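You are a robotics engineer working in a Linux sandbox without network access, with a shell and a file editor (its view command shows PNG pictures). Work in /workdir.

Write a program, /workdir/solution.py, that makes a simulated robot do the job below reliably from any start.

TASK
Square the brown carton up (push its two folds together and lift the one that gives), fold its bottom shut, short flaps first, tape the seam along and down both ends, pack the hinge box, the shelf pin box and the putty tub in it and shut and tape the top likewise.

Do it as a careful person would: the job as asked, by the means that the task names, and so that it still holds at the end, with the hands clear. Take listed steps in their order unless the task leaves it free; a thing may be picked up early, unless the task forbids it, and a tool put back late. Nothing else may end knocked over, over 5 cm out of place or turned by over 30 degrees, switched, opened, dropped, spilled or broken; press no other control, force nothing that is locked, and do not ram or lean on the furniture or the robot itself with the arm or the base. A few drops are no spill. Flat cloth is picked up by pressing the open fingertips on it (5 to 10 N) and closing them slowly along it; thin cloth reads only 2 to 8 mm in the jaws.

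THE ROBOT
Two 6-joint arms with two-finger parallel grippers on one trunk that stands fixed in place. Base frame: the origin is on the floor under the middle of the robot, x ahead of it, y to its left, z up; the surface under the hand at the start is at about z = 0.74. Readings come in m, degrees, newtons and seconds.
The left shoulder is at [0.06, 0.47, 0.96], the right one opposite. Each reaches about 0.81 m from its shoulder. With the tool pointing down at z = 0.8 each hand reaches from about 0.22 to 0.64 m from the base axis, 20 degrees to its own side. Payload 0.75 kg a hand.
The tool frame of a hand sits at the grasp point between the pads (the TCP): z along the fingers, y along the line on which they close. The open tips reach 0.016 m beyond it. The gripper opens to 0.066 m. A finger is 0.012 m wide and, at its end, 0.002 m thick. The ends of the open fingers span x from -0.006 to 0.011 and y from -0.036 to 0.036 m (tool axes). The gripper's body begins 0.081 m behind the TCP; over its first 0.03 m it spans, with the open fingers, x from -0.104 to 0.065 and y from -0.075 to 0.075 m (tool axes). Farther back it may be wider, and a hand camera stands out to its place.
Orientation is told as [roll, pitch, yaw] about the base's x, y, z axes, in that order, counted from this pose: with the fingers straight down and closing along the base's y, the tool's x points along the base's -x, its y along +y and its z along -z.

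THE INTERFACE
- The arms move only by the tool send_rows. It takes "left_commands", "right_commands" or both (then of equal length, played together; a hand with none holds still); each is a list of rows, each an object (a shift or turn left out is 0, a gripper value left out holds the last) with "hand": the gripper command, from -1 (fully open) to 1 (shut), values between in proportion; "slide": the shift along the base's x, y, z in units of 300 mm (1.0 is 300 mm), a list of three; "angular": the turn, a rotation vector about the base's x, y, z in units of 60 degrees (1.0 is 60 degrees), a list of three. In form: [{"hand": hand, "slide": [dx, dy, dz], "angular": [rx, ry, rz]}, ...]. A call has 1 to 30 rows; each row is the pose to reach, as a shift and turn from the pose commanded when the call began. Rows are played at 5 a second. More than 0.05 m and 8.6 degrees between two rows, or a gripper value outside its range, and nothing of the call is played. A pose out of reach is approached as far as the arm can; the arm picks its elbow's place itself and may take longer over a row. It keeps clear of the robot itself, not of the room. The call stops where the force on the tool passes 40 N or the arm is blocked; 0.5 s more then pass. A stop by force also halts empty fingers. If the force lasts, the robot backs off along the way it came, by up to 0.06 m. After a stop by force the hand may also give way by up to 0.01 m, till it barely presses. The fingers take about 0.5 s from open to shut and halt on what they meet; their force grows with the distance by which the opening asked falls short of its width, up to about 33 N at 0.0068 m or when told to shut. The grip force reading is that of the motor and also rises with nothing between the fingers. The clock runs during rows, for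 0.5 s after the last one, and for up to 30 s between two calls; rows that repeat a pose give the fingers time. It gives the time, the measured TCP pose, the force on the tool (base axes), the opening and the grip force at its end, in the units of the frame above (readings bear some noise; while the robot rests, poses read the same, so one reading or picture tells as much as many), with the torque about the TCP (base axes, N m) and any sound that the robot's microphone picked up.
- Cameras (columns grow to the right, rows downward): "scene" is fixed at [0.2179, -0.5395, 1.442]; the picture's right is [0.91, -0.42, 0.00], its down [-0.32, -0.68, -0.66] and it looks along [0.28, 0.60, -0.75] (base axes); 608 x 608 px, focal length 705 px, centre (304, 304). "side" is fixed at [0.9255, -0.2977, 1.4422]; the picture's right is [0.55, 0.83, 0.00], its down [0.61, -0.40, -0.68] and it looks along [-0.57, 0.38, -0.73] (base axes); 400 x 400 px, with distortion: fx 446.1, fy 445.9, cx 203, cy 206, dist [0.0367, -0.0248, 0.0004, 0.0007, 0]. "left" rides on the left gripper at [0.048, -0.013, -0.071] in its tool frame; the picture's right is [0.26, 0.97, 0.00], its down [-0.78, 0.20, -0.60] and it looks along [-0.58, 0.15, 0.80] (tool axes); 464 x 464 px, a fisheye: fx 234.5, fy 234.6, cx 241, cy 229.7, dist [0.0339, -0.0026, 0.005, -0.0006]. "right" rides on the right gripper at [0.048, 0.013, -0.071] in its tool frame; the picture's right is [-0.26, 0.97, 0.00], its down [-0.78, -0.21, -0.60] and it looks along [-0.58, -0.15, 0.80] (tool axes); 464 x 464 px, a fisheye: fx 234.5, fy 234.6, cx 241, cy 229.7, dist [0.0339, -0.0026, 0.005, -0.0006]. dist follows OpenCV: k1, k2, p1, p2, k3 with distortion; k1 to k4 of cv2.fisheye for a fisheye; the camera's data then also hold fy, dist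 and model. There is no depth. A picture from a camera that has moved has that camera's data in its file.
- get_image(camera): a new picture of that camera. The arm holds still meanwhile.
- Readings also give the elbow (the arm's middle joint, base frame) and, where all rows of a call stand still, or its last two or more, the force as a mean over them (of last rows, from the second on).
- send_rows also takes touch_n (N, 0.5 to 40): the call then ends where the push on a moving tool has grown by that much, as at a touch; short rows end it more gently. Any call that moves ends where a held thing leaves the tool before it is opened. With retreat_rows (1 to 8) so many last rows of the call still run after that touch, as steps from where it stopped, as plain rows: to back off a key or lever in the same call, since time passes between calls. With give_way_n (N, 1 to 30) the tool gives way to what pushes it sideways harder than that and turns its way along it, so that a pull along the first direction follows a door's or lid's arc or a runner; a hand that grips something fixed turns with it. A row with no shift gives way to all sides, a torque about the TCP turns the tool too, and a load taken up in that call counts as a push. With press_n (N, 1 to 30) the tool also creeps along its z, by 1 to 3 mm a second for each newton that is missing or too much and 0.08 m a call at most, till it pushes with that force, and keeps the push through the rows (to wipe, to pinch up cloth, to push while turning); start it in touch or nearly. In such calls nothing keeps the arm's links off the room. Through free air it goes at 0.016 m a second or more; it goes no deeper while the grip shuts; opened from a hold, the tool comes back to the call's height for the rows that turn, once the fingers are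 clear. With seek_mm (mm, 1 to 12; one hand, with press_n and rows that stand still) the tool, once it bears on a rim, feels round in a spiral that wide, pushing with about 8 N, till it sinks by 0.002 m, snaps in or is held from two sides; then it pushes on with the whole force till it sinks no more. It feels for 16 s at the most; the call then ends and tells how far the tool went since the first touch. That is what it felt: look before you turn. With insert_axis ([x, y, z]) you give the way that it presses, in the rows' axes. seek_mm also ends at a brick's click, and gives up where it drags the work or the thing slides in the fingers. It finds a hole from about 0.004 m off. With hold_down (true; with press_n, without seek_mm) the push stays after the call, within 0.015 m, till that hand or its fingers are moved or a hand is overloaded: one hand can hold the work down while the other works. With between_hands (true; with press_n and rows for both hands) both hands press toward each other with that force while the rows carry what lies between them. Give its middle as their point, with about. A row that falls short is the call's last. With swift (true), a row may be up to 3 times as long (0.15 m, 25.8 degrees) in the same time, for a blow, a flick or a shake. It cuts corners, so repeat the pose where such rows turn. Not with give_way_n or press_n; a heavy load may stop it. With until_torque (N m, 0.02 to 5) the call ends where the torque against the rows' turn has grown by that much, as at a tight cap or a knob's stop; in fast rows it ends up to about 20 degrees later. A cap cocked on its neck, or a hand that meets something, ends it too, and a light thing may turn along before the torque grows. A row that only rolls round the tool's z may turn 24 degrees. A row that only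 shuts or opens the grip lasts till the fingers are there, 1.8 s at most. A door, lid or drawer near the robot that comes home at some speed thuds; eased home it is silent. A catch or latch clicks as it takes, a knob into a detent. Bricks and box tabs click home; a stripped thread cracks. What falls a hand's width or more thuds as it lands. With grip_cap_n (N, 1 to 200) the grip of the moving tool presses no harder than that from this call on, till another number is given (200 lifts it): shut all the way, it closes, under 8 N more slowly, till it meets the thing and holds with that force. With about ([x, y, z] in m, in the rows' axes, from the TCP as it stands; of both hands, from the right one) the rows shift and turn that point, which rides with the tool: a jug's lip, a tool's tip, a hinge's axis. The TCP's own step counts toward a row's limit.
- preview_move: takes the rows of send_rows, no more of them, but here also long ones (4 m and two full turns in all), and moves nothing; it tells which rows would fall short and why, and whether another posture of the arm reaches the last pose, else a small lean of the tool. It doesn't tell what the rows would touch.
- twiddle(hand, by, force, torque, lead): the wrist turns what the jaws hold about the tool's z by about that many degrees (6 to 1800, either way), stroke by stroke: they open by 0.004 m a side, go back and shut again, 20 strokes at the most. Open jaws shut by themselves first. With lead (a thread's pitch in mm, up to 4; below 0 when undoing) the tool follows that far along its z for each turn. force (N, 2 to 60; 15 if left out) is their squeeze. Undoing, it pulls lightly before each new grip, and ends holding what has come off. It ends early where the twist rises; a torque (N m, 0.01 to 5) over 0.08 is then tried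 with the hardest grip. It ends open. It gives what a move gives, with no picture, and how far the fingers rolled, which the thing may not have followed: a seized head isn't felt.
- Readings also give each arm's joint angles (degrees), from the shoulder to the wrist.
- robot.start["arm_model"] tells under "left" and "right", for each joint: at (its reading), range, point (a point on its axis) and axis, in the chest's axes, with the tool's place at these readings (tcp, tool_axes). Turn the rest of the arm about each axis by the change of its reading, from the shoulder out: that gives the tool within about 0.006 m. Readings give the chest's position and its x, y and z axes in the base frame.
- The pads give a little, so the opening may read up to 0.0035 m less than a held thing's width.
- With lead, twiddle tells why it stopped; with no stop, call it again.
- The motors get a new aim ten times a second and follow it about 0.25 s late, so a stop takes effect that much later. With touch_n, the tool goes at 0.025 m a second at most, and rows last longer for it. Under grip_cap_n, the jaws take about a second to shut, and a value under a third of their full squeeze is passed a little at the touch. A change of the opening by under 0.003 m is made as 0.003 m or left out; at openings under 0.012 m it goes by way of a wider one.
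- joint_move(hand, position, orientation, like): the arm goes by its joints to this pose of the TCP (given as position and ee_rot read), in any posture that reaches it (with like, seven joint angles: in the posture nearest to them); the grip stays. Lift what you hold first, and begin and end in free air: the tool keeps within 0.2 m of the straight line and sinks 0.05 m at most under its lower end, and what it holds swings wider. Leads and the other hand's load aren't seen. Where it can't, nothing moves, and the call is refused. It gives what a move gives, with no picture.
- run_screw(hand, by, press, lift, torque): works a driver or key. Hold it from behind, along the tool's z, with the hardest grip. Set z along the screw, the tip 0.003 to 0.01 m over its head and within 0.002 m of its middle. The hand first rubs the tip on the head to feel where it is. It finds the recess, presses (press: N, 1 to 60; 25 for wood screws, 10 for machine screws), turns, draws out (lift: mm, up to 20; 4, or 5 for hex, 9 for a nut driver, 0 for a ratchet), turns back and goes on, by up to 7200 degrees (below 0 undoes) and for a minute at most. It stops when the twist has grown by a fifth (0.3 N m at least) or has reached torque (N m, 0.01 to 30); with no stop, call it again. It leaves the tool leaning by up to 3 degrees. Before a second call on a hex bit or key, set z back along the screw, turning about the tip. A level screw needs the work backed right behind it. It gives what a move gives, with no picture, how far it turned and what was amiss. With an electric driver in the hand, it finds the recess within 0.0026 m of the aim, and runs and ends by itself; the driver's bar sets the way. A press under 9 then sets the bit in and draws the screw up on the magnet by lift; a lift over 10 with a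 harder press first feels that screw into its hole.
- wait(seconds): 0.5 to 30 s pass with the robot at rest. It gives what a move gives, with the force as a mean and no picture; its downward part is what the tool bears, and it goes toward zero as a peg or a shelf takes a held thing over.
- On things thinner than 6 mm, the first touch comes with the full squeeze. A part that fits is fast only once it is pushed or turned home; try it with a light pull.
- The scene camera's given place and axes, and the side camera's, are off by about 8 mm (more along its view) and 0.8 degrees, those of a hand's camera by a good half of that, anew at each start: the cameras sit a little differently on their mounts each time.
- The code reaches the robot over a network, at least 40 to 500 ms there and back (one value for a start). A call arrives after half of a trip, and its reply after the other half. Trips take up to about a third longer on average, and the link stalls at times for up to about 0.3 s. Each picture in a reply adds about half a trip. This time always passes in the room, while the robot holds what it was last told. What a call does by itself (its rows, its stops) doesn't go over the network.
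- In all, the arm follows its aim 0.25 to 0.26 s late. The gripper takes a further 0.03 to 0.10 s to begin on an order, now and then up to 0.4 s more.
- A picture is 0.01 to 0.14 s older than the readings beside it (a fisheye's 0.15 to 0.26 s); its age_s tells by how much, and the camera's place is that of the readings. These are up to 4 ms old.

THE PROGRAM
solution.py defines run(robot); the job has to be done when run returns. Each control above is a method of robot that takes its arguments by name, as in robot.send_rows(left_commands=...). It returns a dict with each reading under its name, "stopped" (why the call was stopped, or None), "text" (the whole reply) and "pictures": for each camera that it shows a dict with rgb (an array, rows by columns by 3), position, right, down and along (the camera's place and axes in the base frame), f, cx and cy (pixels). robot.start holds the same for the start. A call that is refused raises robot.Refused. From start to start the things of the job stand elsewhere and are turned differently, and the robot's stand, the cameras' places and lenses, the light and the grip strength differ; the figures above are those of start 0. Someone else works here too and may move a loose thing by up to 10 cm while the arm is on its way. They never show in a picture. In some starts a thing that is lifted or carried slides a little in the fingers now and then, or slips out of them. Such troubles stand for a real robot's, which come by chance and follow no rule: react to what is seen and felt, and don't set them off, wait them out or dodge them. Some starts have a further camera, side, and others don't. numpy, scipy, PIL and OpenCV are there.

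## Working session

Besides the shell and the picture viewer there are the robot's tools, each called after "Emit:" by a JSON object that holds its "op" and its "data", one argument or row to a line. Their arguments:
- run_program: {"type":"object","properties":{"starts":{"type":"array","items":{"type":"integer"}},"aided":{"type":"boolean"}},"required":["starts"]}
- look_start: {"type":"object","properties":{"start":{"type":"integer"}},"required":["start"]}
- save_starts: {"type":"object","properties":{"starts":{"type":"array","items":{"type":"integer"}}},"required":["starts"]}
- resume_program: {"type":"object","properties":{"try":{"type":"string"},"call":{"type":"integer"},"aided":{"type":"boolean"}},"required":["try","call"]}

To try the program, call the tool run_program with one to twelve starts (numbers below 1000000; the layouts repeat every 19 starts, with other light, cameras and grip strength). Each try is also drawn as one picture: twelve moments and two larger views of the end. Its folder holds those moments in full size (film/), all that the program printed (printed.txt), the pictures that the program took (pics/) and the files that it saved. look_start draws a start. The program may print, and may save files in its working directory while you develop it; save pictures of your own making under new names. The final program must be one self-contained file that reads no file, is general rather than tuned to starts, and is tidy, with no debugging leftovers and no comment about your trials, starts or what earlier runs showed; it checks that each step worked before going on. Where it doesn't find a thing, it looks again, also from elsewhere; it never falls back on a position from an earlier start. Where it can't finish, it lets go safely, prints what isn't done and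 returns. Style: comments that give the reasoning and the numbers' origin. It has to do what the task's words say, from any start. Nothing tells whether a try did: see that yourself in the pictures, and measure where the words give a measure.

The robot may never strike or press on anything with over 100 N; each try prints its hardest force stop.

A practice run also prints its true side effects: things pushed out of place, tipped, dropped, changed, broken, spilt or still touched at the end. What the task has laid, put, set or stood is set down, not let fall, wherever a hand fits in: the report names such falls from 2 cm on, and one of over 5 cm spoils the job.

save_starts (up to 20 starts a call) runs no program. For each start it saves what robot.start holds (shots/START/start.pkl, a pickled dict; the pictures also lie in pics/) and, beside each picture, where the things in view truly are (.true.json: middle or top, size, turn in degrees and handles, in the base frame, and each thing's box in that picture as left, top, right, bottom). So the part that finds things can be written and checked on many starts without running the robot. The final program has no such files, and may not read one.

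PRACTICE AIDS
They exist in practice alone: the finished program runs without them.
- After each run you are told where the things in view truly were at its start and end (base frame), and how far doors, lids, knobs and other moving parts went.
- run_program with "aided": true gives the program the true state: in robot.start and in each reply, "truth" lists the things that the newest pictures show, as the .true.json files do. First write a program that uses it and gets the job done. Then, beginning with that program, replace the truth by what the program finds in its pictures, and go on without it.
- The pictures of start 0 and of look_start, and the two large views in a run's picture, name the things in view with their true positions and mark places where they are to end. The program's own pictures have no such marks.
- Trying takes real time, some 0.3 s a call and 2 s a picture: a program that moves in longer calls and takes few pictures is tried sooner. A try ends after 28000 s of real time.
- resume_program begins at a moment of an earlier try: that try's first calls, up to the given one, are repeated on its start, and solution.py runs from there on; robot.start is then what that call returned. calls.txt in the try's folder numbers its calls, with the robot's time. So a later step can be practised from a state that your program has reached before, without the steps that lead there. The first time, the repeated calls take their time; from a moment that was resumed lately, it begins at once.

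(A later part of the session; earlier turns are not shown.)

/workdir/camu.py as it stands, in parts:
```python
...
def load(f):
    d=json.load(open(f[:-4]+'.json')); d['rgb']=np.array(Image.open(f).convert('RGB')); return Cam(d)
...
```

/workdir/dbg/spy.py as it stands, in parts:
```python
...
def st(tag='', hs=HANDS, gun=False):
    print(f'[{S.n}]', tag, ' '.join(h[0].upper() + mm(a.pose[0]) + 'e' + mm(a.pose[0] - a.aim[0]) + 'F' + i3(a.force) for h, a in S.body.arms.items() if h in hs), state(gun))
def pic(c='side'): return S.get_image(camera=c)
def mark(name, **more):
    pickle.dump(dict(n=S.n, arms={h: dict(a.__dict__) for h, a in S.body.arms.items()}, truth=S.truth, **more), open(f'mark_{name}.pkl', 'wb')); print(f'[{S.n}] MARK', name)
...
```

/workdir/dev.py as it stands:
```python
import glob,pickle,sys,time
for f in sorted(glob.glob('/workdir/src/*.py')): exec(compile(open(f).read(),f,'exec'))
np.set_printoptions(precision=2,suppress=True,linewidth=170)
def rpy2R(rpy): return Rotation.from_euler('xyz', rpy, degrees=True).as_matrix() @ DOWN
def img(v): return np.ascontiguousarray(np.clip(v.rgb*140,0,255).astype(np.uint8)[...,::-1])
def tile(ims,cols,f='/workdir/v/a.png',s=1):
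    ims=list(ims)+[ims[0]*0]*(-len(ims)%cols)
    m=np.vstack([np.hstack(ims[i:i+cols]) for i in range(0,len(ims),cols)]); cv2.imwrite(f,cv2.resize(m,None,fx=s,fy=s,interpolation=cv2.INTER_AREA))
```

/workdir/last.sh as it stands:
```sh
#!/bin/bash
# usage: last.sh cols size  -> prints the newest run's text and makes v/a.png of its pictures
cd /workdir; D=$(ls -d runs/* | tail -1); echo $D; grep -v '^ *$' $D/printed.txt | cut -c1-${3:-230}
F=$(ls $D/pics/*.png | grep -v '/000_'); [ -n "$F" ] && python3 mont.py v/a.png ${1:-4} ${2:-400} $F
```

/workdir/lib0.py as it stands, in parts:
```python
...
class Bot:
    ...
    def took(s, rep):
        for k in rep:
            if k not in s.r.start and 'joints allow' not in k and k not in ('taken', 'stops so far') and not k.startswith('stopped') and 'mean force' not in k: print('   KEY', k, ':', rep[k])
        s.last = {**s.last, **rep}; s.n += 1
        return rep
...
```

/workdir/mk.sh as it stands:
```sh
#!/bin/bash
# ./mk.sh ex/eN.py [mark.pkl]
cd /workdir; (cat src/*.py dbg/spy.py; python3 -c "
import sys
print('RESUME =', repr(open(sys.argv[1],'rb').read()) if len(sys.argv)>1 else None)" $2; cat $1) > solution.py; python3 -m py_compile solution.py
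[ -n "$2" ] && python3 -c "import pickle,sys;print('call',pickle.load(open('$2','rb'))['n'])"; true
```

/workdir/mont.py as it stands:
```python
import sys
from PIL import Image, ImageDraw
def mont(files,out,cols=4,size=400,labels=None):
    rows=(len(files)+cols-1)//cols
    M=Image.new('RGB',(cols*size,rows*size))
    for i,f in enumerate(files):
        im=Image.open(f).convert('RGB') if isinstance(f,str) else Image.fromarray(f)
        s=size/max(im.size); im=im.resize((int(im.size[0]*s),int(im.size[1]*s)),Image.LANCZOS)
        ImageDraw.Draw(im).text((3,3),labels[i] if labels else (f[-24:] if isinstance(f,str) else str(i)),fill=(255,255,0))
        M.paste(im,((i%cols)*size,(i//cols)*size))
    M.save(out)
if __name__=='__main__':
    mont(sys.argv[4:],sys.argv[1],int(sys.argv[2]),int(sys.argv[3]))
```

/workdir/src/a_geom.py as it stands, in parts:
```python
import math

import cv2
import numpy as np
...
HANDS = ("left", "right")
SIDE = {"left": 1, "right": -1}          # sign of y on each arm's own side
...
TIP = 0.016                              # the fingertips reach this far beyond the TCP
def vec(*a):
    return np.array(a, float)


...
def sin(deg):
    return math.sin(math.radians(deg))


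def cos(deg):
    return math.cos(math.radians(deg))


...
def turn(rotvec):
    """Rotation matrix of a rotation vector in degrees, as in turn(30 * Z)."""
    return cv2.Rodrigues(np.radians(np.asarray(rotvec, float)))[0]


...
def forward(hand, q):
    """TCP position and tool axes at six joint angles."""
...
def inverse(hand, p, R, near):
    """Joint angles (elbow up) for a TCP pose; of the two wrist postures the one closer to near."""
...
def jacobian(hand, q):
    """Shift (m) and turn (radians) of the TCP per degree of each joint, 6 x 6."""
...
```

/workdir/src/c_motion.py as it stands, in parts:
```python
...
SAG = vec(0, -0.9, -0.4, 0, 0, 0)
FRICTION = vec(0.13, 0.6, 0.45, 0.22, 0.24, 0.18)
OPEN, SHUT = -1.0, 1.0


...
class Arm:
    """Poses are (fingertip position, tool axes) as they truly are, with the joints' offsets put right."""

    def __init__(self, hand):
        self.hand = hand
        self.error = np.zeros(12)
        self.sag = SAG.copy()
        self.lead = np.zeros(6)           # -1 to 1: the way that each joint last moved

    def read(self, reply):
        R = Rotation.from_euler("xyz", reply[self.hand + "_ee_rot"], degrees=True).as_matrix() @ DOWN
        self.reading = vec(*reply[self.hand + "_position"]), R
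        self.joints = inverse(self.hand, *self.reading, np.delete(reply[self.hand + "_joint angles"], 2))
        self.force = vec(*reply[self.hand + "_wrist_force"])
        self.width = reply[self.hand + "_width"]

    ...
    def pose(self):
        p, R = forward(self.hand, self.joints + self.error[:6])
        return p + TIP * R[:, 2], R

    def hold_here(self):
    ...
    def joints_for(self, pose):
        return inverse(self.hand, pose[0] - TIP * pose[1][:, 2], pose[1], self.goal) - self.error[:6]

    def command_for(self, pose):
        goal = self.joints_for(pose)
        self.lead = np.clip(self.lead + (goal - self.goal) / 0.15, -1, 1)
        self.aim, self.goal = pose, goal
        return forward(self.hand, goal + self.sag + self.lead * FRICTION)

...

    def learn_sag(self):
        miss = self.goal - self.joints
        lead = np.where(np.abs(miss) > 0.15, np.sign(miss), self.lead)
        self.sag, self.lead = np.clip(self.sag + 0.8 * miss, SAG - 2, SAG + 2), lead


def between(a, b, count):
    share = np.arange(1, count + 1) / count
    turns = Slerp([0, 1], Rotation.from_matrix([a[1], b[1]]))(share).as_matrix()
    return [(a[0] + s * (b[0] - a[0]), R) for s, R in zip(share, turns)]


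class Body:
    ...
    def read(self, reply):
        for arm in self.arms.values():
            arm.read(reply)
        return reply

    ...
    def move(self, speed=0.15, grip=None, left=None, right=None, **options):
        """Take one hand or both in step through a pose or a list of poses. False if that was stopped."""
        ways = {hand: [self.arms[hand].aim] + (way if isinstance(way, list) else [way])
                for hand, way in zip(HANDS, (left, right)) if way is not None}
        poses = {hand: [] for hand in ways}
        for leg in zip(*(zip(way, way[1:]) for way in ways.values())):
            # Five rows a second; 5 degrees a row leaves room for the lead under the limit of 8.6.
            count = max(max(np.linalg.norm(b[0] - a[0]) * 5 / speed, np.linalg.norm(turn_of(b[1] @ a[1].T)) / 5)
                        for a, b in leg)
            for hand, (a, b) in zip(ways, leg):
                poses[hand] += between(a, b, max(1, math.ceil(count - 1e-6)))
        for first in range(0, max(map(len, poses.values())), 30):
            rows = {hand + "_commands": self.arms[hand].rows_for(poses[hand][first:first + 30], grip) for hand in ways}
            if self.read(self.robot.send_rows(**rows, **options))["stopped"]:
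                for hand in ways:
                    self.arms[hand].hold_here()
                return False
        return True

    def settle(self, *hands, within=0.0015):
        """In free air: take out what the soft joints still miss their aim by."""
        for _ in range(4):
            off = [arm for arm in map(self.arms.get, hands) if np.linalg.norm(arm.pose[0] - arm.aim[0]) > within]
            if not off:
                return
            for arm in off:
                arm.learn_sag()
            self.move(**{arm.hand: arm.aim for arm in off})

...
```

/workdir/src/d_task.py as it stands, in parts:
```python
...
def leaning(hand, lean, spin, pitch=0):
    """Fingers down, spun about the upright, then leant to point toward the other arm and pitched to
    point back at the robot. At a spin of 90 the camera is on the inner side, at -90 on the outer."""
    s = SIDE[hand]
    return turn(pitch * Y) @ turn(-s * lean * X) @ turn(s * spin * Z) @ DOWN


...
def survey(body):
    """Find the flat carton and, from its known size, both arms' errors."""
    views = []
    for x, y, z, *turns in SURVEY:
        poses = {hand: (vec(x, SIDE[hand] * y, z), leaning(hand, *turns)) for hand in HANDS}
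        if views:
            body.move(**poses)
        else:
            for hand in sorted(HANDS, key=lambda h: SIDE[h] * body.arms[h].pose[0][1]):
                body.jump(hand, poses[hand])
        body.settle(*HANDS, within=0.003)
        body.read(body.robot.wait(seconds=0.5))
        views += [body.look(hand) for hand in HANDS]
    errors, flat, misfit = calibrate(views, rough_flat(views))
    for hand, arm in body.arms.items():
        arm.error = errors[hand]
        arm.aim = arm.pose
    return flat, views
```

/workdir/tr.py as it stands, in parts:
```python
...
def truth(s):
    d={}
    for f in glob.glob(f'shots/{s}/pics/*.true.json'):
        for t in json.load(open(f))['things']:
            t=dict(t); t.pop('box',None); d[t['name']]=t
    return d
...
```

```bash
cd /workdir && ./last.sh 6 300
```

```text
runs/012_start0
[6] KEY left joints allow a turn about the tool's z of : [250.0, -90.0]
[6] KEY right joints allow a turn about the tool's z of : [90.0, -250.0]
[10] KEY left joints allow a turn about the tool's z of : [130.0, -220.0]
[10] KEY right joints allow a turn about the tool's z of : [220.0, -120.0]
[14] KEY left joints allow a turn about the tool's z of : [120.0, -230.0]
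[14] KEY right joints allow a turn about the tool's z of : [230.0, -120.0]
[18] KEY left joints allow a turn about the tool's z of : [100.0, -240.0]
[18] KEY right joints allow a turn about the tool's z of : [240.0, -100.0]
[19] KEY left joints allow a turn about the tool's z of : [100.0, -240.0]
[19] KEY right joints allow a turn about the tool's z of : [240.0, -100.0]
[ 0.375 -0.017  0.1  ] [ 0.045 -0.042 -0.147 -0.546  1.748 -1.52  -0.149  0.173  0.038 -4.108  0.023  1.985] [ 0.742  0.278 -0.537 -1.016  0.951 -0.032  0.282  0.135  0.028  4.039  1.932 -1.295] [-0.072 -0.126 -0.345  0.763  0.198
[22]  L(326 196 913)e(0 0 0)F(0 -1 2) R(324 -194 910)e(0 0 0)F(0 -1 2) W=2 carton(380 -95 742) y90.0 t0
[23] KEY left joints allow a turn about the tool's z of : [280.0, -70.0]
[23] KEY right joints allow a turn about the tool's z of : [40.0, -300.0]
[24] KEY left joints allow a turn about the tool's z of : [270.0, -70.0]
[24] KEY right joints allow a turn about the tool's z of : [40.0, -300.0]
[24]  L(371 208 746)e(-4 1 -6)F(1 -1 2) R(371 -223 748)e(-5 -1 -4)F(1 -0 2) W=2 carton(380 -95 742) y90.0 t0
[25] KEY left joints allow a turn about the tool's z of : [270.0, -70.0]
[25] KEY right joints allow a turn about the tool's z of : [40.0, -300.0]
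[26] KEY left joints allow a turn about the tool's z of : [270.0, -70.0]
[26] KEY right joints allow a turn about the tool's z of : [40.0, -300.0]
[27] KEY right joints allow a turn about the tool's z of : [40.0, -300.0]
[28] KEY right joints allow a turn about the tool's z of : [40.0, -300.0]
[28]  L(374 208 752)e(-1 1 -0)F(4 -2 -3) R(376 -224 752)e(0 -1 -0)F(0 1 1) W=2 carton(380 -95 742) y90.0 t0
[29] KEY right joints allow a turn about the tool's z of : [40.0, -300.0]
[30] KEY right joints allow a turn about the tool's z of : [40.0, -300.0]
[31] KEY right joints allow a turn about the tool's z of : [40.0, -300.0]
[32] KEY right joints allow a turn about the tool's z of : [40.0, -300.0]
[33] KEY right joints allow a turn about the tool's z of : [40.0, -300.0]
[34] KEY right joints allow a turn about the tool's z of : [40.0, -300.0]
touch right [[747.6, -1.4, 1.8], [745.2, -0.8, 1.4], [742.2, -0.8, 2.2], [740.8, 0.8, 8.7], [740.7, 3.7, 15.7], [740.7, 6.7, 20.7]]
[35] KEY left joints allow a turn about the tool's z of : [270.0, -70.0]
[36] KEY left joints allow a turn about the tool's z of : [270.0, -70.0]
[37] KEY left joints allow a turn about the tool's z of : [270.0, -70.0]
[38] KEY left joints allow a turn about the tool's z of : [270.0, -80.0]
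[39] KEY left joints allow a turn about the tool's z of : [270.0, -80.0]
[40] KEY left joints allow a turn about the tool's z of : [270.0, -80.0]
touch left [[749.4, 0.4, 2.4], [745.3, -0.7, 2.2], [742.0, -1.0, 2.4], [741.1, 1.1, 9.7], [741.0, 4.0, 21.4], [740.9, 6.9, 28.7]]
[40]  L(373 209 741)e(-2 2 7)F(-14 12 29) R(375 -225 740)e(-1 -3 6)F(-6 -6 21) W=2 carton(380 -95 742) y90.0 t0
[41] KEY left joints allow a turn about the tool's z of : [270.0, -70.0]
[41] KEY right joints allow a turn about the tool's z of : [40.0, -300.0]
[41]  L(373 210 742)e(-2 2 -4)F(2 -2 -5) R(373 -226 741)e(-2 -4 -2)F(3 2 -4) W=2 carton(380 -95 742) y90.0 t0
[42] KEY right joints allow a turn about the tool's z of : [40.0, -300.0]
[42]  L(373 210 743)e(-2 3 -3)F(2 -2 -3) R(376 -190 742)e(1 -3 -1)F(-4 -5 3) W=2 carton(381 -72 742) y90.0 t0
[43] KEY right joints allow a turn about the tool's z of : [70.0, -270.0]
[43]  L(373 210 743)e(-2 3 -3)F(2 -2 -4) R(373 -198 746)e(-3 -3 -3)F(5 3 -3) W=2 carton(380 -71 742) y90.0 t0
[44] KEY right joints allow a turn about the tool's z of : [70.0, -270.0]
[45] KEY right joints allow a turn about the tool's z of : [70.0, -270.0]
[46] KEY right joints allow a turn about the tool's z of : [70.0, -270.0]
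[47] KEY right joints allow a turn about the tool's z of : [70.0, -270.0]
touch right [[743.8, -1.9, 0.2], [741.4, -1.3, 5.0], [741.3, 1.6, 13.4], [741.2, 4.6, 20.4]]
[47]  L(373 210 744)e(-2 2 -2)F(2 -0 -3) R(372 -199 741)e(-4 -4 5)F(-9 -9 20) W=2 carton(380 -71 742) y90.0 t0
[49] KEY left joints allow a turn about the tool's z of : [270.0, -70.0]
[49] MARK a
[50] KEY left joints allow a turn about the tool's z of : [280.0, -70.0]
[50] KEY right joints allow a turn about the tool's z of : [70.0, -270.0]
[50] 1 L(376 188 747)e(1 1 1)F(-4 4 2) R(372 -199 741)e(-4 -4 3)F(-6 -6 10) W=2 carton(381 -82 742) y90.0 t0
[51] KEY left joints allow a turn about the tool's z of : [280.0, -70.0]
[51] KEY right joints allow a turn about the tool's z of : [70.0, -270.0]
[51] 2 L(377 188 747)e(2 5 1)F(-3 6 3) R(372 -199 741)e(-4 -4 3)F(-4 -4 5) W=2 carton(381 -82 742) y90.0 t0
[52] KEY left joints allow a turn about the tool's z of : [280.0, -70.0]
[52] KEY right joints allow a turn about the tool's z of : [70.0, -270.0]
[52] 3 L(381 186 747)e(6 8 1)F(-5 8 5) R(374 -200 742)e(-2 -5 3)F(-2 -4 3) W=2 carton(382 -84 742) y91.0 t0
[53] KEY left joints allow a turn about the tool's z of : [280.0, -70.0]
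[53] KEY right joints allow a turn about the tool's z of : [70.0, -270.0]
[53] 4 L(383 185 746)e(8 13 0)F(-5 12 7) R(376 -201 741)e(1 -9 3)F(-10 -14 15) W=2 carton(383 -84 742) y91.0 t0
[54] KEY left joints allow a turn about the tool's z of : [280.0, -70.0]
[54] KEY right joints allow a turn about the tool's z of : [70.0, -270.0]
[54] 5 L(385 186 747)e(10 18 1)F(-5 15 6) R(378 -200 741)e(2 -13 3)F(-12 -16 20) W=2 carton(384 -84 742) y92.0 t0
[55] KEY left joints allow a turn about the tool's z of : [280.0, -60.0]
[55] KEY right joints allow a turn about the tool's z of : [70.0, -270.0]
[55] 6 L(388 186 746)e(13 23 0)F(-6 18 8) R(379 -200 741)e(3 -17 3)F(-15 -22 27) W=2 carton(385 -84 742) y92.0 t0
[56] STOP stopped in row 1 (right hand): the force on the tool passed its limit at 40 N (the readings are from after the stop); the commanded pose is now the measured one
[56] KEY left joints allow a turn about the tool's z of : [280.0, -60.0]
[56] KEY right joints allow a turn about the tool's z of : [70.0, -270.0]
[56] 7 L(391 187 747)e(0 0 0)F(3 1 2) R(382 -201 742)e(0 0 0)F(2 -1 2) W=2 carton(387 -84 742) y93.0 t0
[57] KEY left joints allow a turn about the tool's z of : [280.0, -60.0]
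[57] KEY right joints allow a turn about the tool's z of : [70.0, -280.0]
[57] 8 L(393 185 749)e(18 32 -1)F(-5 24 2) R(388 -201 741)e(13 -25 3)F(-10 -24 15) W=3 carton(405 -85 742) y87.0 t0
[58] KEY left joints allow a turn about the tool's z of : [280.0, -60.0]
[58] KEY right joints allow a turn about the tool's z of : [70.0, -280.0]
[58] 9 L(397 184 750)e(22 37 -2)F(-6 26 2) R(391 -201 741)e(15 -29 3)F(-11 -24 14) W=3 carton(408 -85 742) y87.0 t0
[59] KEY left joints allow a turn about the tool's z of : [280.0, -60.0]
[59] KEY right joints allow a turn about the tool's z of : [70.0, -280.0]
[59] 10 L(399 184 751)e(24 42 -3)F(-5 28 3) R(393 -201 741)e(17 -33 3)F(-13 -26 18) W=4 carton(410 -85 742) y87.0 t0
[60] STOP stopped in row 1 (right hand): the force on the tool passed its limit at 40 N (the readings are from after the stop); the commanded pose is now the measured one
[60] KEY left joints allow a turn about the tool's z of : [280.0, -60.0]
[60] KEY right joints allow a turn about the tool's z of : [70.0, -280.0]
[60] 11 L(404 186 753)e(0 0 0)F(-2 1 1) R(395 -200 742)e(0 0 0)F(2 0 4) W=2 carton(413 -85 742) y87.0 t0
[61] KEY left joints allow a turn about the tool's z of : [290.0, -60.0]
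[61] KEY right joints allow a turn about the tool's z of : [70.0, -280.0]
[61] 12 L(377 128 764)e(2 -5 6)F(-3 3 2) R(379 -156 743)e(3 3 5)F(-3 -4 2) W=2 carton(408 -42 743) y81.0 t1
```

View /workdir/v/a.png

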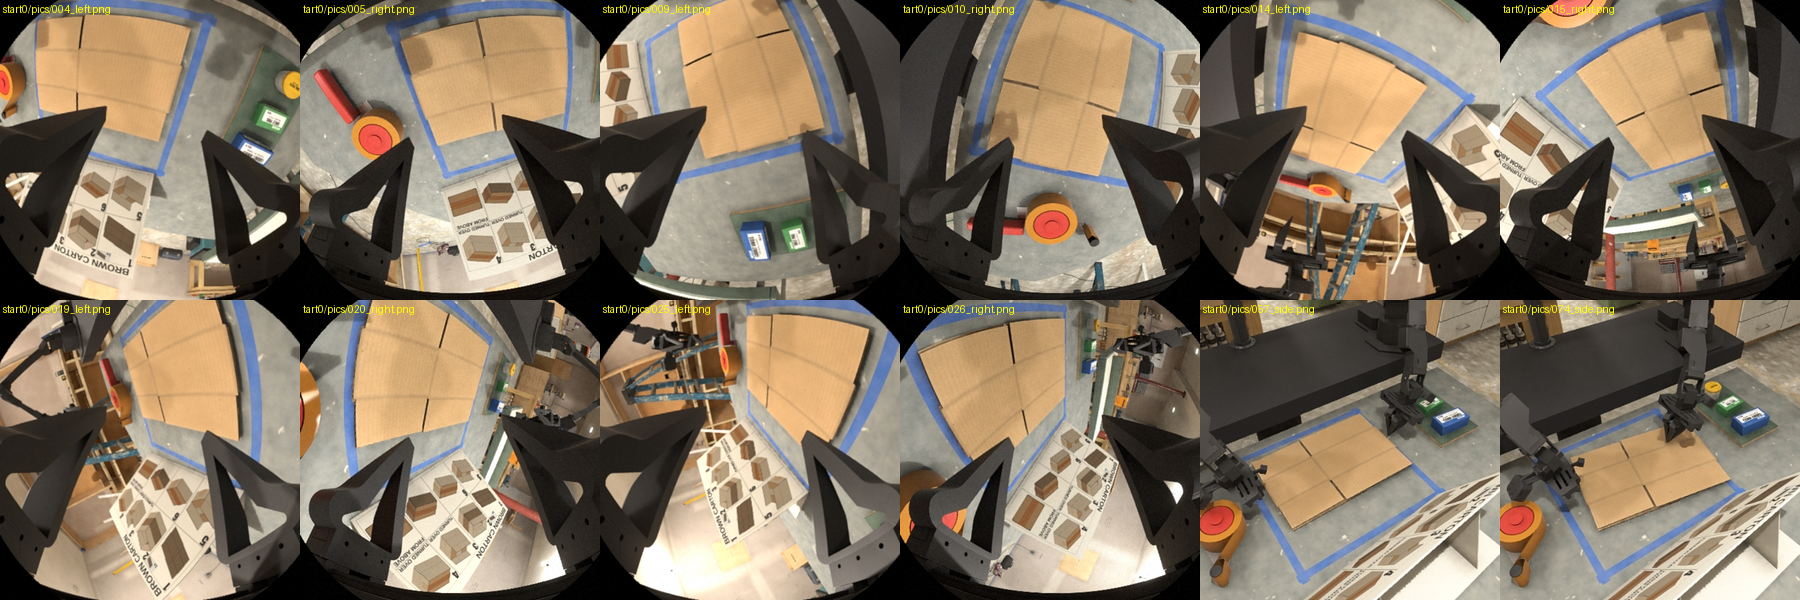

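```bash
cd /workdir && sed -i "s/and 'mean force' not in k:/and 'mean force' not in k and 'joints allow' not in k:/" dbg/spy.py && cat > ex/f2.py <<'E'
def main(b):
    flat=M['flat']; b.left.sag=SAG.copy(); b.right.sag=SAG.copy()
    def P(h,y,z,o):
        return (c+Rz@vec(0,y,z),Rz@leaning(h,*o[:2]))
    b.move(left=(b.left.aim[0]+0.02*Z,b.left.aim[1]),right=(b.right.aim[0]+0.02*Z,b.right.aim[1]))
    A=(17,90,.0085); B=(30,-90,.005); C=(30,0,.002)
    for ol,zl,orr,zr,sq in ((A,.746,A,.742,.015),(A,.746,A,.742,.025),(B,.7455,A,.742,.015),(C,.748,A,.742,.015),(C,.748,C,.7425,.015),(C,.748,C,.7425,.008),(B,.7455,B,.743,.015)):
        t=S.truth['back wall']['centre']; u=S.truth['brown carton']; Rz=turn((u['yaw']-90)*Z); c=(vec(*t)-Rz@vec(0,.075,0))*(1,1,0)
        yl=.185+ol[2]; yr=-.185-orr[2]
        b.move(left=P('left',yl+.012,.77,ol),right=P('right',yr-.012,.77,orr))
        b.move(left=P('left',yl+.008,zl+.001,ol),right=P('right',yr-.008,zr+.001,orr),speed=.05); b.settle(*HANDS,within=.001)
        print(ol,zl,orr,zr,sq)
        b.move(left=P('left',yl-sq,zl,ol),right=P('right',yr+sq,zr,orr),speed=.04); st()
        b.move(left=P('left',yl-sq,zl+.012,ol),right=P('right',yr+sq,zr,orr),speed=.03); st()
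        b.move(left=[P('left',yl-sq,zl,ol),P('left',yl+.012,zl,ol),P('left',yl+.012,.77,ol)],right=[P('right',yr+sq,zr,orr),P('right',yr-.012,zr+.002,orr),P('right',yr-.012,.77,orr)],speed=.04); st('',(),True)
E
./mk.sh ex/f2.py runs/012_start0/mark_a.pkl
```

```text
call 49
```

Emit:
{"op": "resume_program", "data": {
  "try": "012_start0",
  "call": 49,
  "aided": true
}}

```text
start 0: the program ran to its end; ended at 163 s after 65 calls; force stops 2, the hardest at 54 N; side effects: return carton right is still touched; return carton back is still touched; picture: runs/013_start0/film.png
truly, at the start (base frame, m): brown carton middle [0.38, -0.095, 0.742], turned 90.0 degrees; hinge box middle [0.45, 0.378, 0.77], turned -94.0 degrees; brown carton inside top [0.425, -0.095, 0.818], turned 90.0 degrees; shelf pin box middle [0.36, 0.38, 0.767], turned -86.0 degrees; putty tub middle [0.275, 0.381, 0.772], turned -91.0 degrees; brown carton front top flap middle [0.291, -0.095, 0.742], turned to 0.0 degrees (shut 90.0, open 0.0); brown carton back top flap middle [0.291, 0.055, 0.751], turned to 0.0 degrees (shut 90.0, open 0.0); brown carton left top flap middle [0.295, -0.13, 0.748], turned to 0.0 degrees (shut 90.0, open 0.0); brown carton back wall middle [0.38, 0.055, 0.751], turned to 178.0 degrees (shut 90.0, open 0.0); brown carton left wall middle [0.38, -0.13, 0.748], turned to 2.0 degrees (shut 90.0, open 0.0); returns board middle [0.365, 0.379, 0.746], turned -91.0 degrees; brown carton right top flap middle [0.295, 0.09, 0.744], turned to -0.0 degrees (shut 90.0, open 0.0); brown carton left bottom flap middle [0.465, -0.13, 0.748], turned to 0.0 degrees (shut 90.0, open 0.0); brown carton front bottom flap middle [0.469, -0.095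, 0.742], turned to 0.0 degrees (shut 90.0, open 0.0); brown carton back bottom flap middle [0.469, 0.055, 0.751], turned to 0.0 degrees (shut 90.0, open 0.0); red tape gun middle [0.384, -0.331, 0.769], turned 11.0 degrees
truly, at the end (base frame, m): brown carton middle [0.376, -0.052, 0.746], turned 82.0 degrees; hinge box middle [0.45, 0.378, 0.77], turned -94.0 degrees; brown carton inside top [0.422, -0.059, 0.821], turned 82.0 degrees; shelf pin box middle [0.36, 0.38, 0.767], turned -86.0 degrees; putty tub middle [0.275, 0.381, 0.772], turned -91.0 degrees; brown carton left wall middle [0.371, -0.087, 0.752], turned to 2.0 degrees (shut 90.0, open 0.0); brown carton right top flap middle [0.319, 0.144, 0.752], turned to 0.1 degrees (shut 90.0, open 0.0); brown carton left bottom flap middle [0.455, -0.099, 0.749], turned to -0.1 degrees (shut 90.0, open 0.0); brown carton back wall middle [0.398, 0.096, 0.755], turned to 178.0 degrees (shut 90.0, open 0.0); red tape gun middle [0.389, -0.334, 0.769], turned 13.0 degrees; brown carton back top flap middle [0.31, 0.109, 0.759], turned to 0.0 degrees (shut 90.0, open 0.0); brown carton front bottom flap middle [0.463, -0.065, 0.743], turned to 0.5 degrees (shut 90.0, open 0.0); brown carton back bottom flap middle [0.486, 0.083, 0.752], turned to -0.0 degrees (shut 90.0, open 0.0); brown carton left top flap middle [0.287, -0.074, 0.756], turned to 0.0 degrees (shut 90.0, open 0.0); returns board middle [0.365, 0.379, 0.746], turned -91.0 degrees; brown carton front top flap middle [0.288, -0.039, 0.749], turned to 0.1 degrees (shut 90.0, open 0.0)
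truly, parts that move: brown carton front top flap turns from 90 (shut) to 0 (open) degrees: 0 at the start, 0 to 0.1 on the way, 0.1 at the end; brown carton back top flap turns from 90 (shut) to 0 (open) degrees: 0 at the start, 0 to 0 on the way, 0 at the end; brown carton left top flap turns from 90 (shut) to 0 (open) degrees: 0 at the start, 0 to 0 on the way, 0 at the end; brown carton back wall turns from 90 (shut) to 0 (open) degrees: 178 at the start, 176.4 to 178 on the way, 178 at the end; brown carton left wall turns from 90 (shut) to 0 (open) degrees: 2 at the start, 2 to 3.5 on the way, 2 at the end; brown carton right top flap turns from 90 (shut) to 0 (open) degrees: -0 at the start, -0 to 0.1 on the way, 0.1 at the end; brown carton left bottom flap turns from 90 (shut) to 0 (open) degrees: 0 at the start, -0.1 to 0 on the way, -0.1 at the end; brown carton front bottom flap turns from 90 (shut) to 0 (open) degrees: 0 at the start, 0 to 0.5 on the way, 0.5 at the end
```

```bash
cd /workdir && ./last.sh 6 300; sed -n 45,52p runs/012_start0/calls.txt | cut -c1-150
```

```text
runs/013_start0
(17, 90, 0.0085) 0.746 (17, 90, 0.0085) 0.742 0.015
[57]  L(389 196 746)e(9 13 0)F(-3 11 6) R(388 -190 742)e(8 -16 0)F(-5 -11 4) W=2 carton(382 -74 742) y91.0 t0
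[58]  L(386 196 753)e(6 13 -5)F(0 7 -4) R(388 -190 742)e(8 -15 -0)F(-4 -10 2) W=2 carton(384 -73 744) y90.0 t1
[59]   W=2 carton(382 -74 742) y89.0 t0 pe gun(384 -331 769) y11.0 t0
(17, 90, 0.0085) 0.746 (17, 90, 0.0085) 0.742 0.025
[66]  L(400 196 746)e(14 26 0)F(-8 21 11) R(390 -190 741)e(9 -22 -1)F(-10 -21 13) W=2 carton(388 -74 742) y91.0 t0
[67]  L(399 196 751)e(12 27 -7)F(-1 14 -3) R(391 -189 742)e(11 -21 -0)F(-6 -17 10) W=4 carton(391 -73 742) y90.0 t0
[68]   W=2 carton(388 -75 742) y87.0 t0 pe gun(384 -331 769) y11.0 t0
[69] KEY left hand out of reach, approached as far as the arm can : row 19 (row 19: joint 6 at its end (1 is at the shoulder); short by 0.001 m and 6.0 degrees)
[70] KEY left hand out of reach, approached as far as the arm can : row 2 (row 2: joint 6 at its end (1 is at the shoulder); short by 0.003 m and 7.0 degrees)
(30, -90, 0.005) 0.7455 (17, 90, 0.0085) 0.742 0.015
[76]  L(401 193 743)e(-1 18 -2)F(-5 6 3) R(389 -181 746)e(5 -3 4)F(-5 -7 7) W=2 carton(390 -67 742) y87.0 t0
[77]  L(401 193 753)e(-1 19 -4)F(6 0 -5) R(389 -181 746)e(6 -3 4)F(-6 -8 6) W=2 carton(391 -67 745) y87.0 t2
[78]   W=2 carton(388 -69 742) y86.0 t0 pe gun(384 -331 769) y11.0 t0
[79] KEY left hand out of reach, approached as far as the arm can : row 2 (row 2: joint 6 at its end (1 is at the shoulder); short by 0.003 m and 6.0 degrees)
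(30, 0, 0.002) 0.748 (17, 90, 0.0085) 0.742 0.015
[85]  L(395 196 743)e(-9 18 -5)F(-6 8 6) R(383 -176 747)e(4 -5 5)F(-6 -9 8) W=2 carton(391 -65 742) y87.0 t0
[86]  L(396 196 751)e(-8 18 -9)F(4 3 -5) R(383 -176 747)e(4 -4 5)F(-6 -9 9) W=2 carton(391 -65 744) y86.0 t1
[87]   W=2 carton(390 -66 742) y86.0 t0 pe gun(384 -331 769) y11.0 t0
[91] STOP stopped in row 1 (right hand): the force on the tool passed its limit at 42 N (the readings are from after the stop); the commanded pose is now the measured one
(30, 0, 0.002) 0.748 (30, 0, 0.002) 0.7425 0.015
[92] KEY left hand out of reach, approached as far as the arm can : row 2 (row 2: joint 6 at its end (1 is at the shoulder); short by 0.002 m and 3.0 degrees)
[93] KEY left hand out of reach, approached as far as the arm can : row 1 (row 1: joint 6 at its end (1 is at the shoulder); short by 0.003 m and 3.0 degrees)
[93]  L(400 212 747)e(-7 32 -1)F(5 -2 -4) R(385 -178 756)e(2 -15 14)F(-2 -3 22) W=2 carton(390 -66 742) y86.0 t0
[94]  L(397 214 756)e(-10 34 -4)F(5 -2 -5) R(385 -178 756)e(2 -15 14)F(-4 -2 22) W=2 carton(390 -66 742) y86.0 t0
[95]   W=2 carton(390 -66 742) y86.0 t0 pe gun(376 -351 769) y12.0 t0
(30, 0, 0.002) 0.748 (30, 0, 0.002) 0.7425 0.008
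[102]  L(405 197 745)e(-2 11 -3)F(-4 2 3) R(390 -175 753)e(7 -5 11)F(-5 -3 9) W=2 carton(390 -66 742) y86.0 t0
[103]  L(405 196 757)e(-3 9 -3)F(4 -2 -4) R(390 -175 753)e(7 -4 11)F(-3 -4 9) W=2 carton(390 -66 742) y86.0 t0
[104]   W=2 carton(390 -66 742) y86.0 t0 pe gun(389 -334 769) y13.0 t0
(30, -90, 0.005) 0.7455 (30, -90, 0.005) 0.743 0.015
[111] STOP stopped in row 3 (left hand): the force on the tool passed its limit at 54 N (the readings are from after the stop); the commanded pose is now the measured one
[111]  L(398 215 742)e(0 0 0)F(-4 5 9) R(384 -169 749)e(0 0 0)F(-0 1 1) W=2 carton(390 -65 742) y86.0 t0
[112] KEY left hand out of reach, approached as far as the arm can : row 19 (row 19: joint 6 at its end (1 is at the shoulder); short by 0.004 m and 6.0 degrees)
[113] KEY left hand out of reach, approached as far as the arm can : row 1 (row 1: joint 6 at its end (1 is at the shoulder); short by 0.003 m and 3.0 degrees)
[113]  L(418 203 748)e(11 20 -9)F(1 14 2) R(396 -162 749)e(14 4 6)F(-4 -12 20) W=2 carton(406 -58 742) y84.0 t0
[114]   W=2 carton(376 -52 746) y82.0 t2 pe gun(389 -334 769) y13.0 t0
45 59.9 s send_rows
46 60.8 s send_rows
47 61.8 s send_rows
48 62.1 s get_image
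49 63.1 s send_rows
50 64.5 s send_rows
51 65.5 s send_rows
52 66.5 s send_rowsls: cannot access 'runs/013_start0/pics/*.png': No such file or directory
```

```bash
cd /workdir && cat > t8.py <<'E'
from dev import *
def rows(d):
  for c in pickle.load(open(d+'/calls.pkl','rb')):
    for h in HANDS:
        a=Arm(h); a.__dict__.update(c['arms'][h]); a.read(c['rep'])
        yield c['n'],h,a,inverse(h,*a.sent,a.joints)-a.joints,c['rep']
if __name__=='__main__':
  for d,ns in (('runs/013_start0',(56,57,65,66,67)),('runs/012_start0',(2,6,10,14,18,23,24,31,34,37,40,55,59))):
    for n,h,a,e,rep in rows(d):
        if n in ns:
            J=np.degrees(jacobian(h,a.joints))
            print(n,h[0],a.joints.round(),'cmd-q',e.round(1),'-lead',(e-a.lead*FRICTION).round(1),'tau',(-J.T@np.r_[a.force,rep[h+'_moment']]).round(1), 'Jy',J[1] if n==66 else '')
E
python3 t8.py
```

```text
56 l [ 32.  29. 114.  29.  29. 100.] cmd-q [ 0.2 -1.6 -0.7 -0.  -0.3  0.4] -lead [ 0.  -1.  -0.3  0.2 -0.1  0.2] tau [-0.2 -1.  -0.6  0.1 -0.2  0. ] Jy 
56 r [ 32.  30. 113.  30.  30.  98.] cmd-q [-0.1 -0.1 -0.5 -0.  -0.1  0.3] -lead [-0.2 -0.7 -0.1 -0.2 -0.3  0.4] tau [-0.6  0.6 -0.4 -0.  -0.5  0.1] Jy 
57 l [ 33.  31. 111.  27.  30. 104.] cmd-q [ 2.2 -0.3 -1.1  0.1  0.   0.8] -lead [ 2.1 -0.9 -0.6  0.3 -0.2  0.6] tau [ 2.7  0.8 -2.4  0.8 -0.9  0. ] Jy 
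57 r [ 33.  31. 111.  28.  30. 103.] cmd-q [ 2.   0.1 -1.4  0.6  0.1  0.2] -lead [ 1.8 -0.5 -0.9  0.8 -0.2  0. ] tau [ 2.3 -0.4 -3.6  0.8 -1.2 -0. ] Jy 
65 l [ 32.  30. 112.  29.  31.  99.] cmd-q [-0.1 -0.6 -0.5  0.4 -0.5 -0.3] -lead [ 0.  -1.2 -0.1  0.2 -0.2 -0.1] tau [-0.4 -0.5 -1.3  0.1 -0.7 -0. ] Jy 
65 r [ 32.  30. 114.  30.  29. 100.] cmd-q [ 0.1 -0.4 -0.6 -0.  -0.5  0. ] -lead [ 0.  -1.  -0.1  0.2 -0.2 -0.1] tau [-0.1 -0.3 -0.8  0.  -0.5 -0. ] Jy 
66 l [ 32.  32. 108.  25.  32. 106.] cmd-q [ 3.7  0.1 -1.6  1.5 -0.2 -0.2] -lead [ 3.5 -0.5 -1.1  1.7 -0.5 -0.3] tau [ 5.   1.3 -5.   1.6 -2.1 -0. ] Jy [-0.34  0.11  0.23 -0.1   0.04  0.  ]
66 r [ 33.  32. 110.  26.  31. 106.] cmd-q [ 3.3  0.1 -1.3  1.1 -1.1  0.5] -lead [ 3.2 -0.5 -0.8  1.3 -1.3  0.3] tau [ 4.4  1.4 -5.8  1.5 -2.6 -0. ] Jy [ 0.33 -0.11 -0.23  0.1  -0.04  0.  ]
67 l [ 32.  31. 108.  24.  34. 107.] cmd-q [ 3.7 -2.3 -1.1  1.1 -0.5  0.1] -lead [ 3.6 -1.7 -0.7  1.4 -0.8 -0.1] tau [ 4.6 -3.  -4.1  1.5 -0.7 -0. ] Jy 
67 r [ 33.  32. 110.  26.  31. 106.] cmd-q [ 3.4 -0.1 -0.9  1.1 -1.1  0.3] -lead [ 3.2 -0.7 -0.4  1.3 -1.4  0.1] tau [ 4.   1.1 -4.2  1.3 -1.9  0. ] Jy 
2 l [43. 11. 90.  7. 72. 41.] cmd-q [ 0.  -0.3 -0.8  0.4 -0.6  0.1] -lead [-0.1 -0.9 -0.3  0.2 -0.4 -0.1] tau [-0.3 -0.8 -2.   0.  -1.2  0. ] Jy 
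2 r [43. 12. 90.  7. 72. 41.] cmd-q [-0.1 -1.8  0.2  0.5 -0.5 -0.3] -lead [-0.  -1.2 -0.3  0.3 -0.3 -0.1] tau [ 0.4  0.1  1.7  0.1  1.1 -0. ] Jy 
6 l [ 38.   8. 104.  29.  53.  83.] cmd-q [-0.  -1.7  0.1  0.6 -0.2  0.2] -lead [ 0.1 -1.1 -0.3  0.4  0.1 -0. ] tau [ 0.6 -0.4  1.8 -0.1  1.3  0. ] Jy 
6 r [ 38.   8. 104.  30.  53.  83.] cmd-q [-0.1 -1.7  0.   0.6 -0.4 -0. ] -lead [ 0.  -1.1 -0.4  0.3 -0.1 -0.2] tau [ 0.7  0.   1.9 -0.1  1.1  0.1] Jy 
10 l [ 39.  12.  94.  13.  65. -46.] cmd-q [ 0.  -1.8  0.2  0.  -0.3 -0.3] -lead [-0.1 -1.2 -0.3  0.3 -0.  -0.2] tau [-0.1  0.2  1.9 -0.3  1.1 -0. ] Jy 
10 r [ 39.  12.  95.  13.  65. -46.] cmd-q [ 0.1 -1.6 -0.3  0.  -0.1 -0.2] -lead [-0.1 -1.  -0.7  0.2  0.1 -0.1] tau [ 0.2 -0.4  1.7 -0.1  1.2 -0. ] Jy 
14 l [ 13.  22. 106.  64.  68. -54.] cmd-q [-0.1 -0.3  0.1  0.6  0.3 -0.1] -lead [ 0.1 -0.9 -0.3  0.4  0.1  0.1] tau [-0.1  1.1  0.8 -0.4 -0.1  0. ] Jy 
14 r [ 13.  22. 106.  63.  68. -54.] cmd-q [ 0.  -0.1  0.1  0.8  0.2 -0.4] -lead [ 0.2 -0.7 -0.3  0.6 -0.1 -0.3] tau [-0.5  0.9  0.5 -0.3 -0.1  0.1] Jy 
18 l [ 20.   1. 144. 102.  49. -70.] cmd-q [ 0.  -0.5  0.1  1.2  0.  -1. ] -lead [-0.1  0.1 -0.3  1.   0.2 -0.9] tau [ 0.7 -0.7  0.7 -0.3  0.5  0. ] Jy 
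18 r [ 20.   2. 143. 101.  49. -70.] cmd-q [ 0.2 -1.1  0.5  1.2 -0.1 -1.1] -lead [ 0.1 -0.5  0.   1.   0.1 -0.9] tau [ 0.9 -0.6  1.1 -0.4  0.6  0. ] Jy 
23 l [ 32.  21. 115.  25.  36. 105.] cmd-q [-0.1 -0.1 -1.2  0.   0.6  0.1] -lead [ 0.  -0.7 -0.7  0.3  0.4 -0.1] tau [-0.3 -0.5 -2.1  0.2 -1.  -0. ] Jy 
23 r [ 38.  22. 108.   2.  50. 127.] cmd-q [-0.2 -0.1 -0.7  0.2  0.1  0.1] -lead [-0.1 -0.7 -0.3 -0.1 -0.1 -0.1] tau [-0.5 -0.  -1.4 -0.1 -0.8  0.1] Jy 
24 l [ 32.  28. 116.  31.  29.  98.] cmd-q [-0.  -0.3 -0.2 -0.6  0.   0.8] -lead [ 0.1 -0.9 -0.6 -0.8  0.2  1. ] tau [-0.3  1.2  1.1 -0.2  0.1  0. ] Jy 
24 r [ 37.  30. 109.   2.  41. 127.] cmd-q [ 0.1 -0.2 -0.1 -0.2 -0.2  0.2] -lead [ 0.2 -0.8 -0.5 -0.4  0.1  0.1] tau [ 0.3  0.8  0.6  0.1  0.  -0. ] Jy 
31 l [ 32.  28. 116.  30.  29.  99.] cmd-q [-0.1 -1.4  0.2  0.1 -0.3 -0.3] -lead [ 0.  -0.8 -0.3 -0.1 -0.1 -0.1] tau [ 0.5 -0.6  0.8  0.1  0.6  0. ] Jy 
31 r [ 37.  31. 109.   1.  40. 128.] cmd-q [-0.  -0.3 -0.  -0.1  0.   0.2] -lead [ 0.1 -0.9 -0.5  0.2  0.2  0. ] tau [ 0.1  0.8  0.5 -0.  -0.1 -0. ] Jy 
34 l [ 32.  27. 116.  30.  29.  99.] cmd-q [-0.1 -1.4  0.1  0.1 -0.3 -0.3] -lead [ 0.  -0.8 -0.3 -0.1 -0.1 -0.1] tau [ 0.3 -0.6  1.   0.   0.7  0. ] Jy 
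34 r [ 37.  31. 109.   0.  39. 128.] cmd-q [-0.   0.9 -0.3  0.  -0.9  0.1] -lead [ 0.1  0.3 -0.7  0.2 -0.6 -0.1] tau [-0.1  6.3  0.  -0.1 -1.9 -0. ] Jy 
37 l [ 32.  29. 116.  31.  28.  98.] cmd-q [-0.1 -0.3 -0.1  0.2 -0.4 -0.2] -lead [ 0.  -0.9 -0.4 -0.1 -0.1 -0. ] tau [-0.2  0.5 -0.4 -0.  -0.5 -0. ] Jy 
37 r [ 37.  31. 109.   0.  39. 128.] cmd-q [-0.   0.9 -0.3  0.  -0.8  0.1] -lead [ 0.1  0.3 -0.7  0.2 -0.6 -0.1] tau [ 0.1  6.9 -0.1 -0.1 -2.1  0. ] Jy 
40 l [ 32.  29. 116.  32.  28.  97.] cmd-q [ 0.1  0.8 -0.4  0.5 -1.6 -0.5] -lead [ 0.3  0.2 -0.5  0.2 -1.3 -0.3] tau [-0.   7.7 -2.3  0.2 -2.9 -0. ] Jy 
40 r [ 37.  31. 109.   0.  39. 128.] cmd-q [-0.   0.8 -0.3  0.1 -0.8  0. ] -lead [ 0.1  0.2 -0.7  0.3 -0.5 -0.1] tau [ 0.4  6.3  0.1  0.1 -1.9  0. ] Jy 
55 l [ 34.  31. 110.  26.  30. 107.] cmd-q [ 3.4  0.2 -1.7  1.1  0.   0.3] -lead [ 3.2 -0.4 -1.2  1.4 -0.2  0.1] tau [ 4.3  0.5 -4.7  1.4 -1.8  0. ] Jy 
55 r [ 32.  30. 113.  29.  30. 101.] cmd-q [ 2.4  0.6 -1.4  0.5 -1.1  0.7] -lead [ 2.3  0.  -1.   0.7 -1.3  0.5] tau [ 3.3  5.9 -5.1  1.2 -3.4 -0. ] Jy 
59 l [ 34.  32. 107.  23.  32. 111.] cmd-q [ 6.  -0.  -2.   1.5 -0.5  1.1] -lead [ 5.9 -0.6 -1.5  1.7 -0.8  0.9] tau [ 8.  -2.5 -7.6  2.6 -2.3 -0. ] Jy 
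59 r [ 32.  31. 111.  26.  30. 105.] cmd-q [ 4.8  1.  -1.9  1.7 -0.3  0. ] -lead [ 4.7  0.4 -1.5  1.9 -0.5 -0.1] tau [ 5.4  2.6 -6.8  1.8 -3.2 -0. ] Jy 
```

```bash
cd /workdir && python3 - <<'E'
s=open('/workdir/src/c_motion.py').read()
s=s.replace('''OPEN, SHUT = -1.0, 1.0
''','''GIVE = vec(0.72, 0.17, 0.22, 0.9, 0.45, 0.9)     # degrees that each joint yields per N m
OPEN, SHUT = -1.0, 1.0

# Fingertip position and tool axes as they truly are, and the force that the tips are to exert there.
Pose = namedtuple("Pose", "p R push", defaults=[np.zeros(3)])
''')
s=s.replace('''    """Poses are (fingertip position, tool axes) as they truly are, with the joints' offsets put right."""
''','''    """Turns true poses into commands, and readings into true poses."""
''')
s=s.replace("        self.sag = SAG.copy()\n","        self.trim = np.zeros(6)           # what settling has added; it fades as the arm moves on\n")
s=s.replace("return p + TIP * R[:, 2], R\n","return Pose(p + TIP * R[:, 2], R)\n")
s=s.replace("pose[0] - TIP * pose[1][:, 2], pose[1], self.goal","pose.p - TIP * pose.R[:, 2], pose.R, self.goal")
s=s.replace('''        self.aim, self.goal = pose, goal
        return forward(self.hand, goal + self.sag + self.lead * FRICTION)''','''        self.trim = self.trim * math.exp(-np.abs(goal - self.goal).max() / 25)
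        self.aim, self.goal = pose, goal
        command = goal + SAG + self.trim + self.lead * FRICTION
        if pose.push.any():
            wrench = np.r_[pose.push, np.cross(TIP * pose.R[:, 2], pose.push)]
            command = command + GIVE * np.degrees(wrench @ jacobian(self.hand, goal))
        return forward(self.hand, command)''')
s=s.replace('''    def learn_sag(self):
        miss = self.goal - self.joints
        lead = np.where(np.abs(miss) > 0.15, np.sign(miss), self.lead)
        self.sag, self.lead = np.clip(self.sag + 0.8 * miss, SAG - 2, SAG + 2), lead
''','''    def correct(self):
        miss = self.goal - self.joints
        self.lead = np.where(np.abs(miss) > 0.15, np.sign(miss), self.lead)
        self.trim = np.clip(self.trim + 0.6 * miss, -1.5, 1.5)
''').replace("arm.learn_sag()","arm.correct()")
s=s.replace("[a[1], b[1]]","[a.R, b.R]").replace("return [(a[0] + s * (b[0] - a[0]), R) for","return [Pose(a.p + s * (b.p - a.p), R, a.push + s * (b.push - a.push)) for")
s=s.replace("b[0] - a[0]","b.p - a.p").replace("b[1] @ a[1].T","b.R @ a.R.T").replace("arm.pose[0] - arm.aim[0]","arm.pose.p - arm.aim.p")
open('/workdir/src/c_motion.py','w').write(s)
s=open('/workdir/src/a_geom.py').read()
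s=s.replace("import math\n","import math\nfrom collections import namedtuple\n"); open('/workdir/src/a_geom.py','w').write(s)
s=open('/workdir/src/d_task.py').read()
s=s.replace("{hand: (vec(x,","{hand: Pose(vec(x,").replace("pose[0][1]","pose.p[1]").replace("        body.settle(*HANDS, within=0.003)\n",""); open('/workdir/src/d_task.py','w').write(s)
E
cat > ex/f3.py <<'E'
def main(b):
    flat,views=survey(b); print(flat)
    c=vec(flat[0],flat[1],0); Rz=turn(flat[2]*Z)
    def P(h,y,z,t=17,f=0,fz=0):
        R=Rz@leaning(h,t,90); return Pose(c+Rz@vec(0,y,z)-0.009*R[:,0],R,Rz@vec(0,-SIDE[h]*f,fz))
    sh=max(0,0.005-flat[1]); A=-.185+sh
    b.move(grip=SHUT,left=P('left',A+.385,.80),right=P('right',-.195,.81,8))
    b.move(left=P('left',A+.385,.751),right=P('right',-.195,.745,8),speed=.06); st(); b.settle(*HANDS); st()
    b.move(left=P('left',A+.374,.7487),right=P('right',A,.7442),speed=.04); st(); b.settle(*HANDS,within=.001); st()
    def L(th,f,fz=0): return P('left',A+.22+.15*cos(th),.7435+.15*sin(th),17,f,fz)
    b.move(left=[L(2,f) for f in range(2,27,4)],right=[P('right',A,.7442,17,f) for f in range(2,27,4)]); st()
    for th,f in ((5,26),(8,24),(14,18),(25,10),(45,5),(60,3),(75,2)):
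        b.move(left=L(th,f),right=P('right',A-.003*sin(th),.7442+max(0,th-45)*.00003,17+max(0,th-45)/6,f),speed=.03); st(th)
    pic(); mark('a',flat=flat,A=A)
    b.move(left=L(85,2,-2),right=P('right',A-.003,.747,28,2),speed=.03); st()
    b.move(left=L(88,2,-5)); b.move(right=P('right',A-.06,.83,28)); st()
    b.move(right=P('right',A-.13,.86,50)); st()
    for th in (95,105,115):
        b.move(left=L(th,1,-5),speed=.03); st(th)
    pic()
    for th in (105,95):
        b.move(left=L(th,0,-1),speed=.03); st(th)
    b.move(left=P('left',A+.3,.95)); st(); S.wait(seconds=3); st('',(),True); pic()
E
./mk.sh ex/f3.py; sed -i 's/^F=.*/F=$(ls $D\/pics\/*.png 2>\/dev\/null | grep -v "\/000_" | tail -${4:-99}); [ -n "$F" ] \&\& python3 mont.py v\/a.png ${1:-4} ${2:-400} $F/' last.sh
```

```text
(no output)
```

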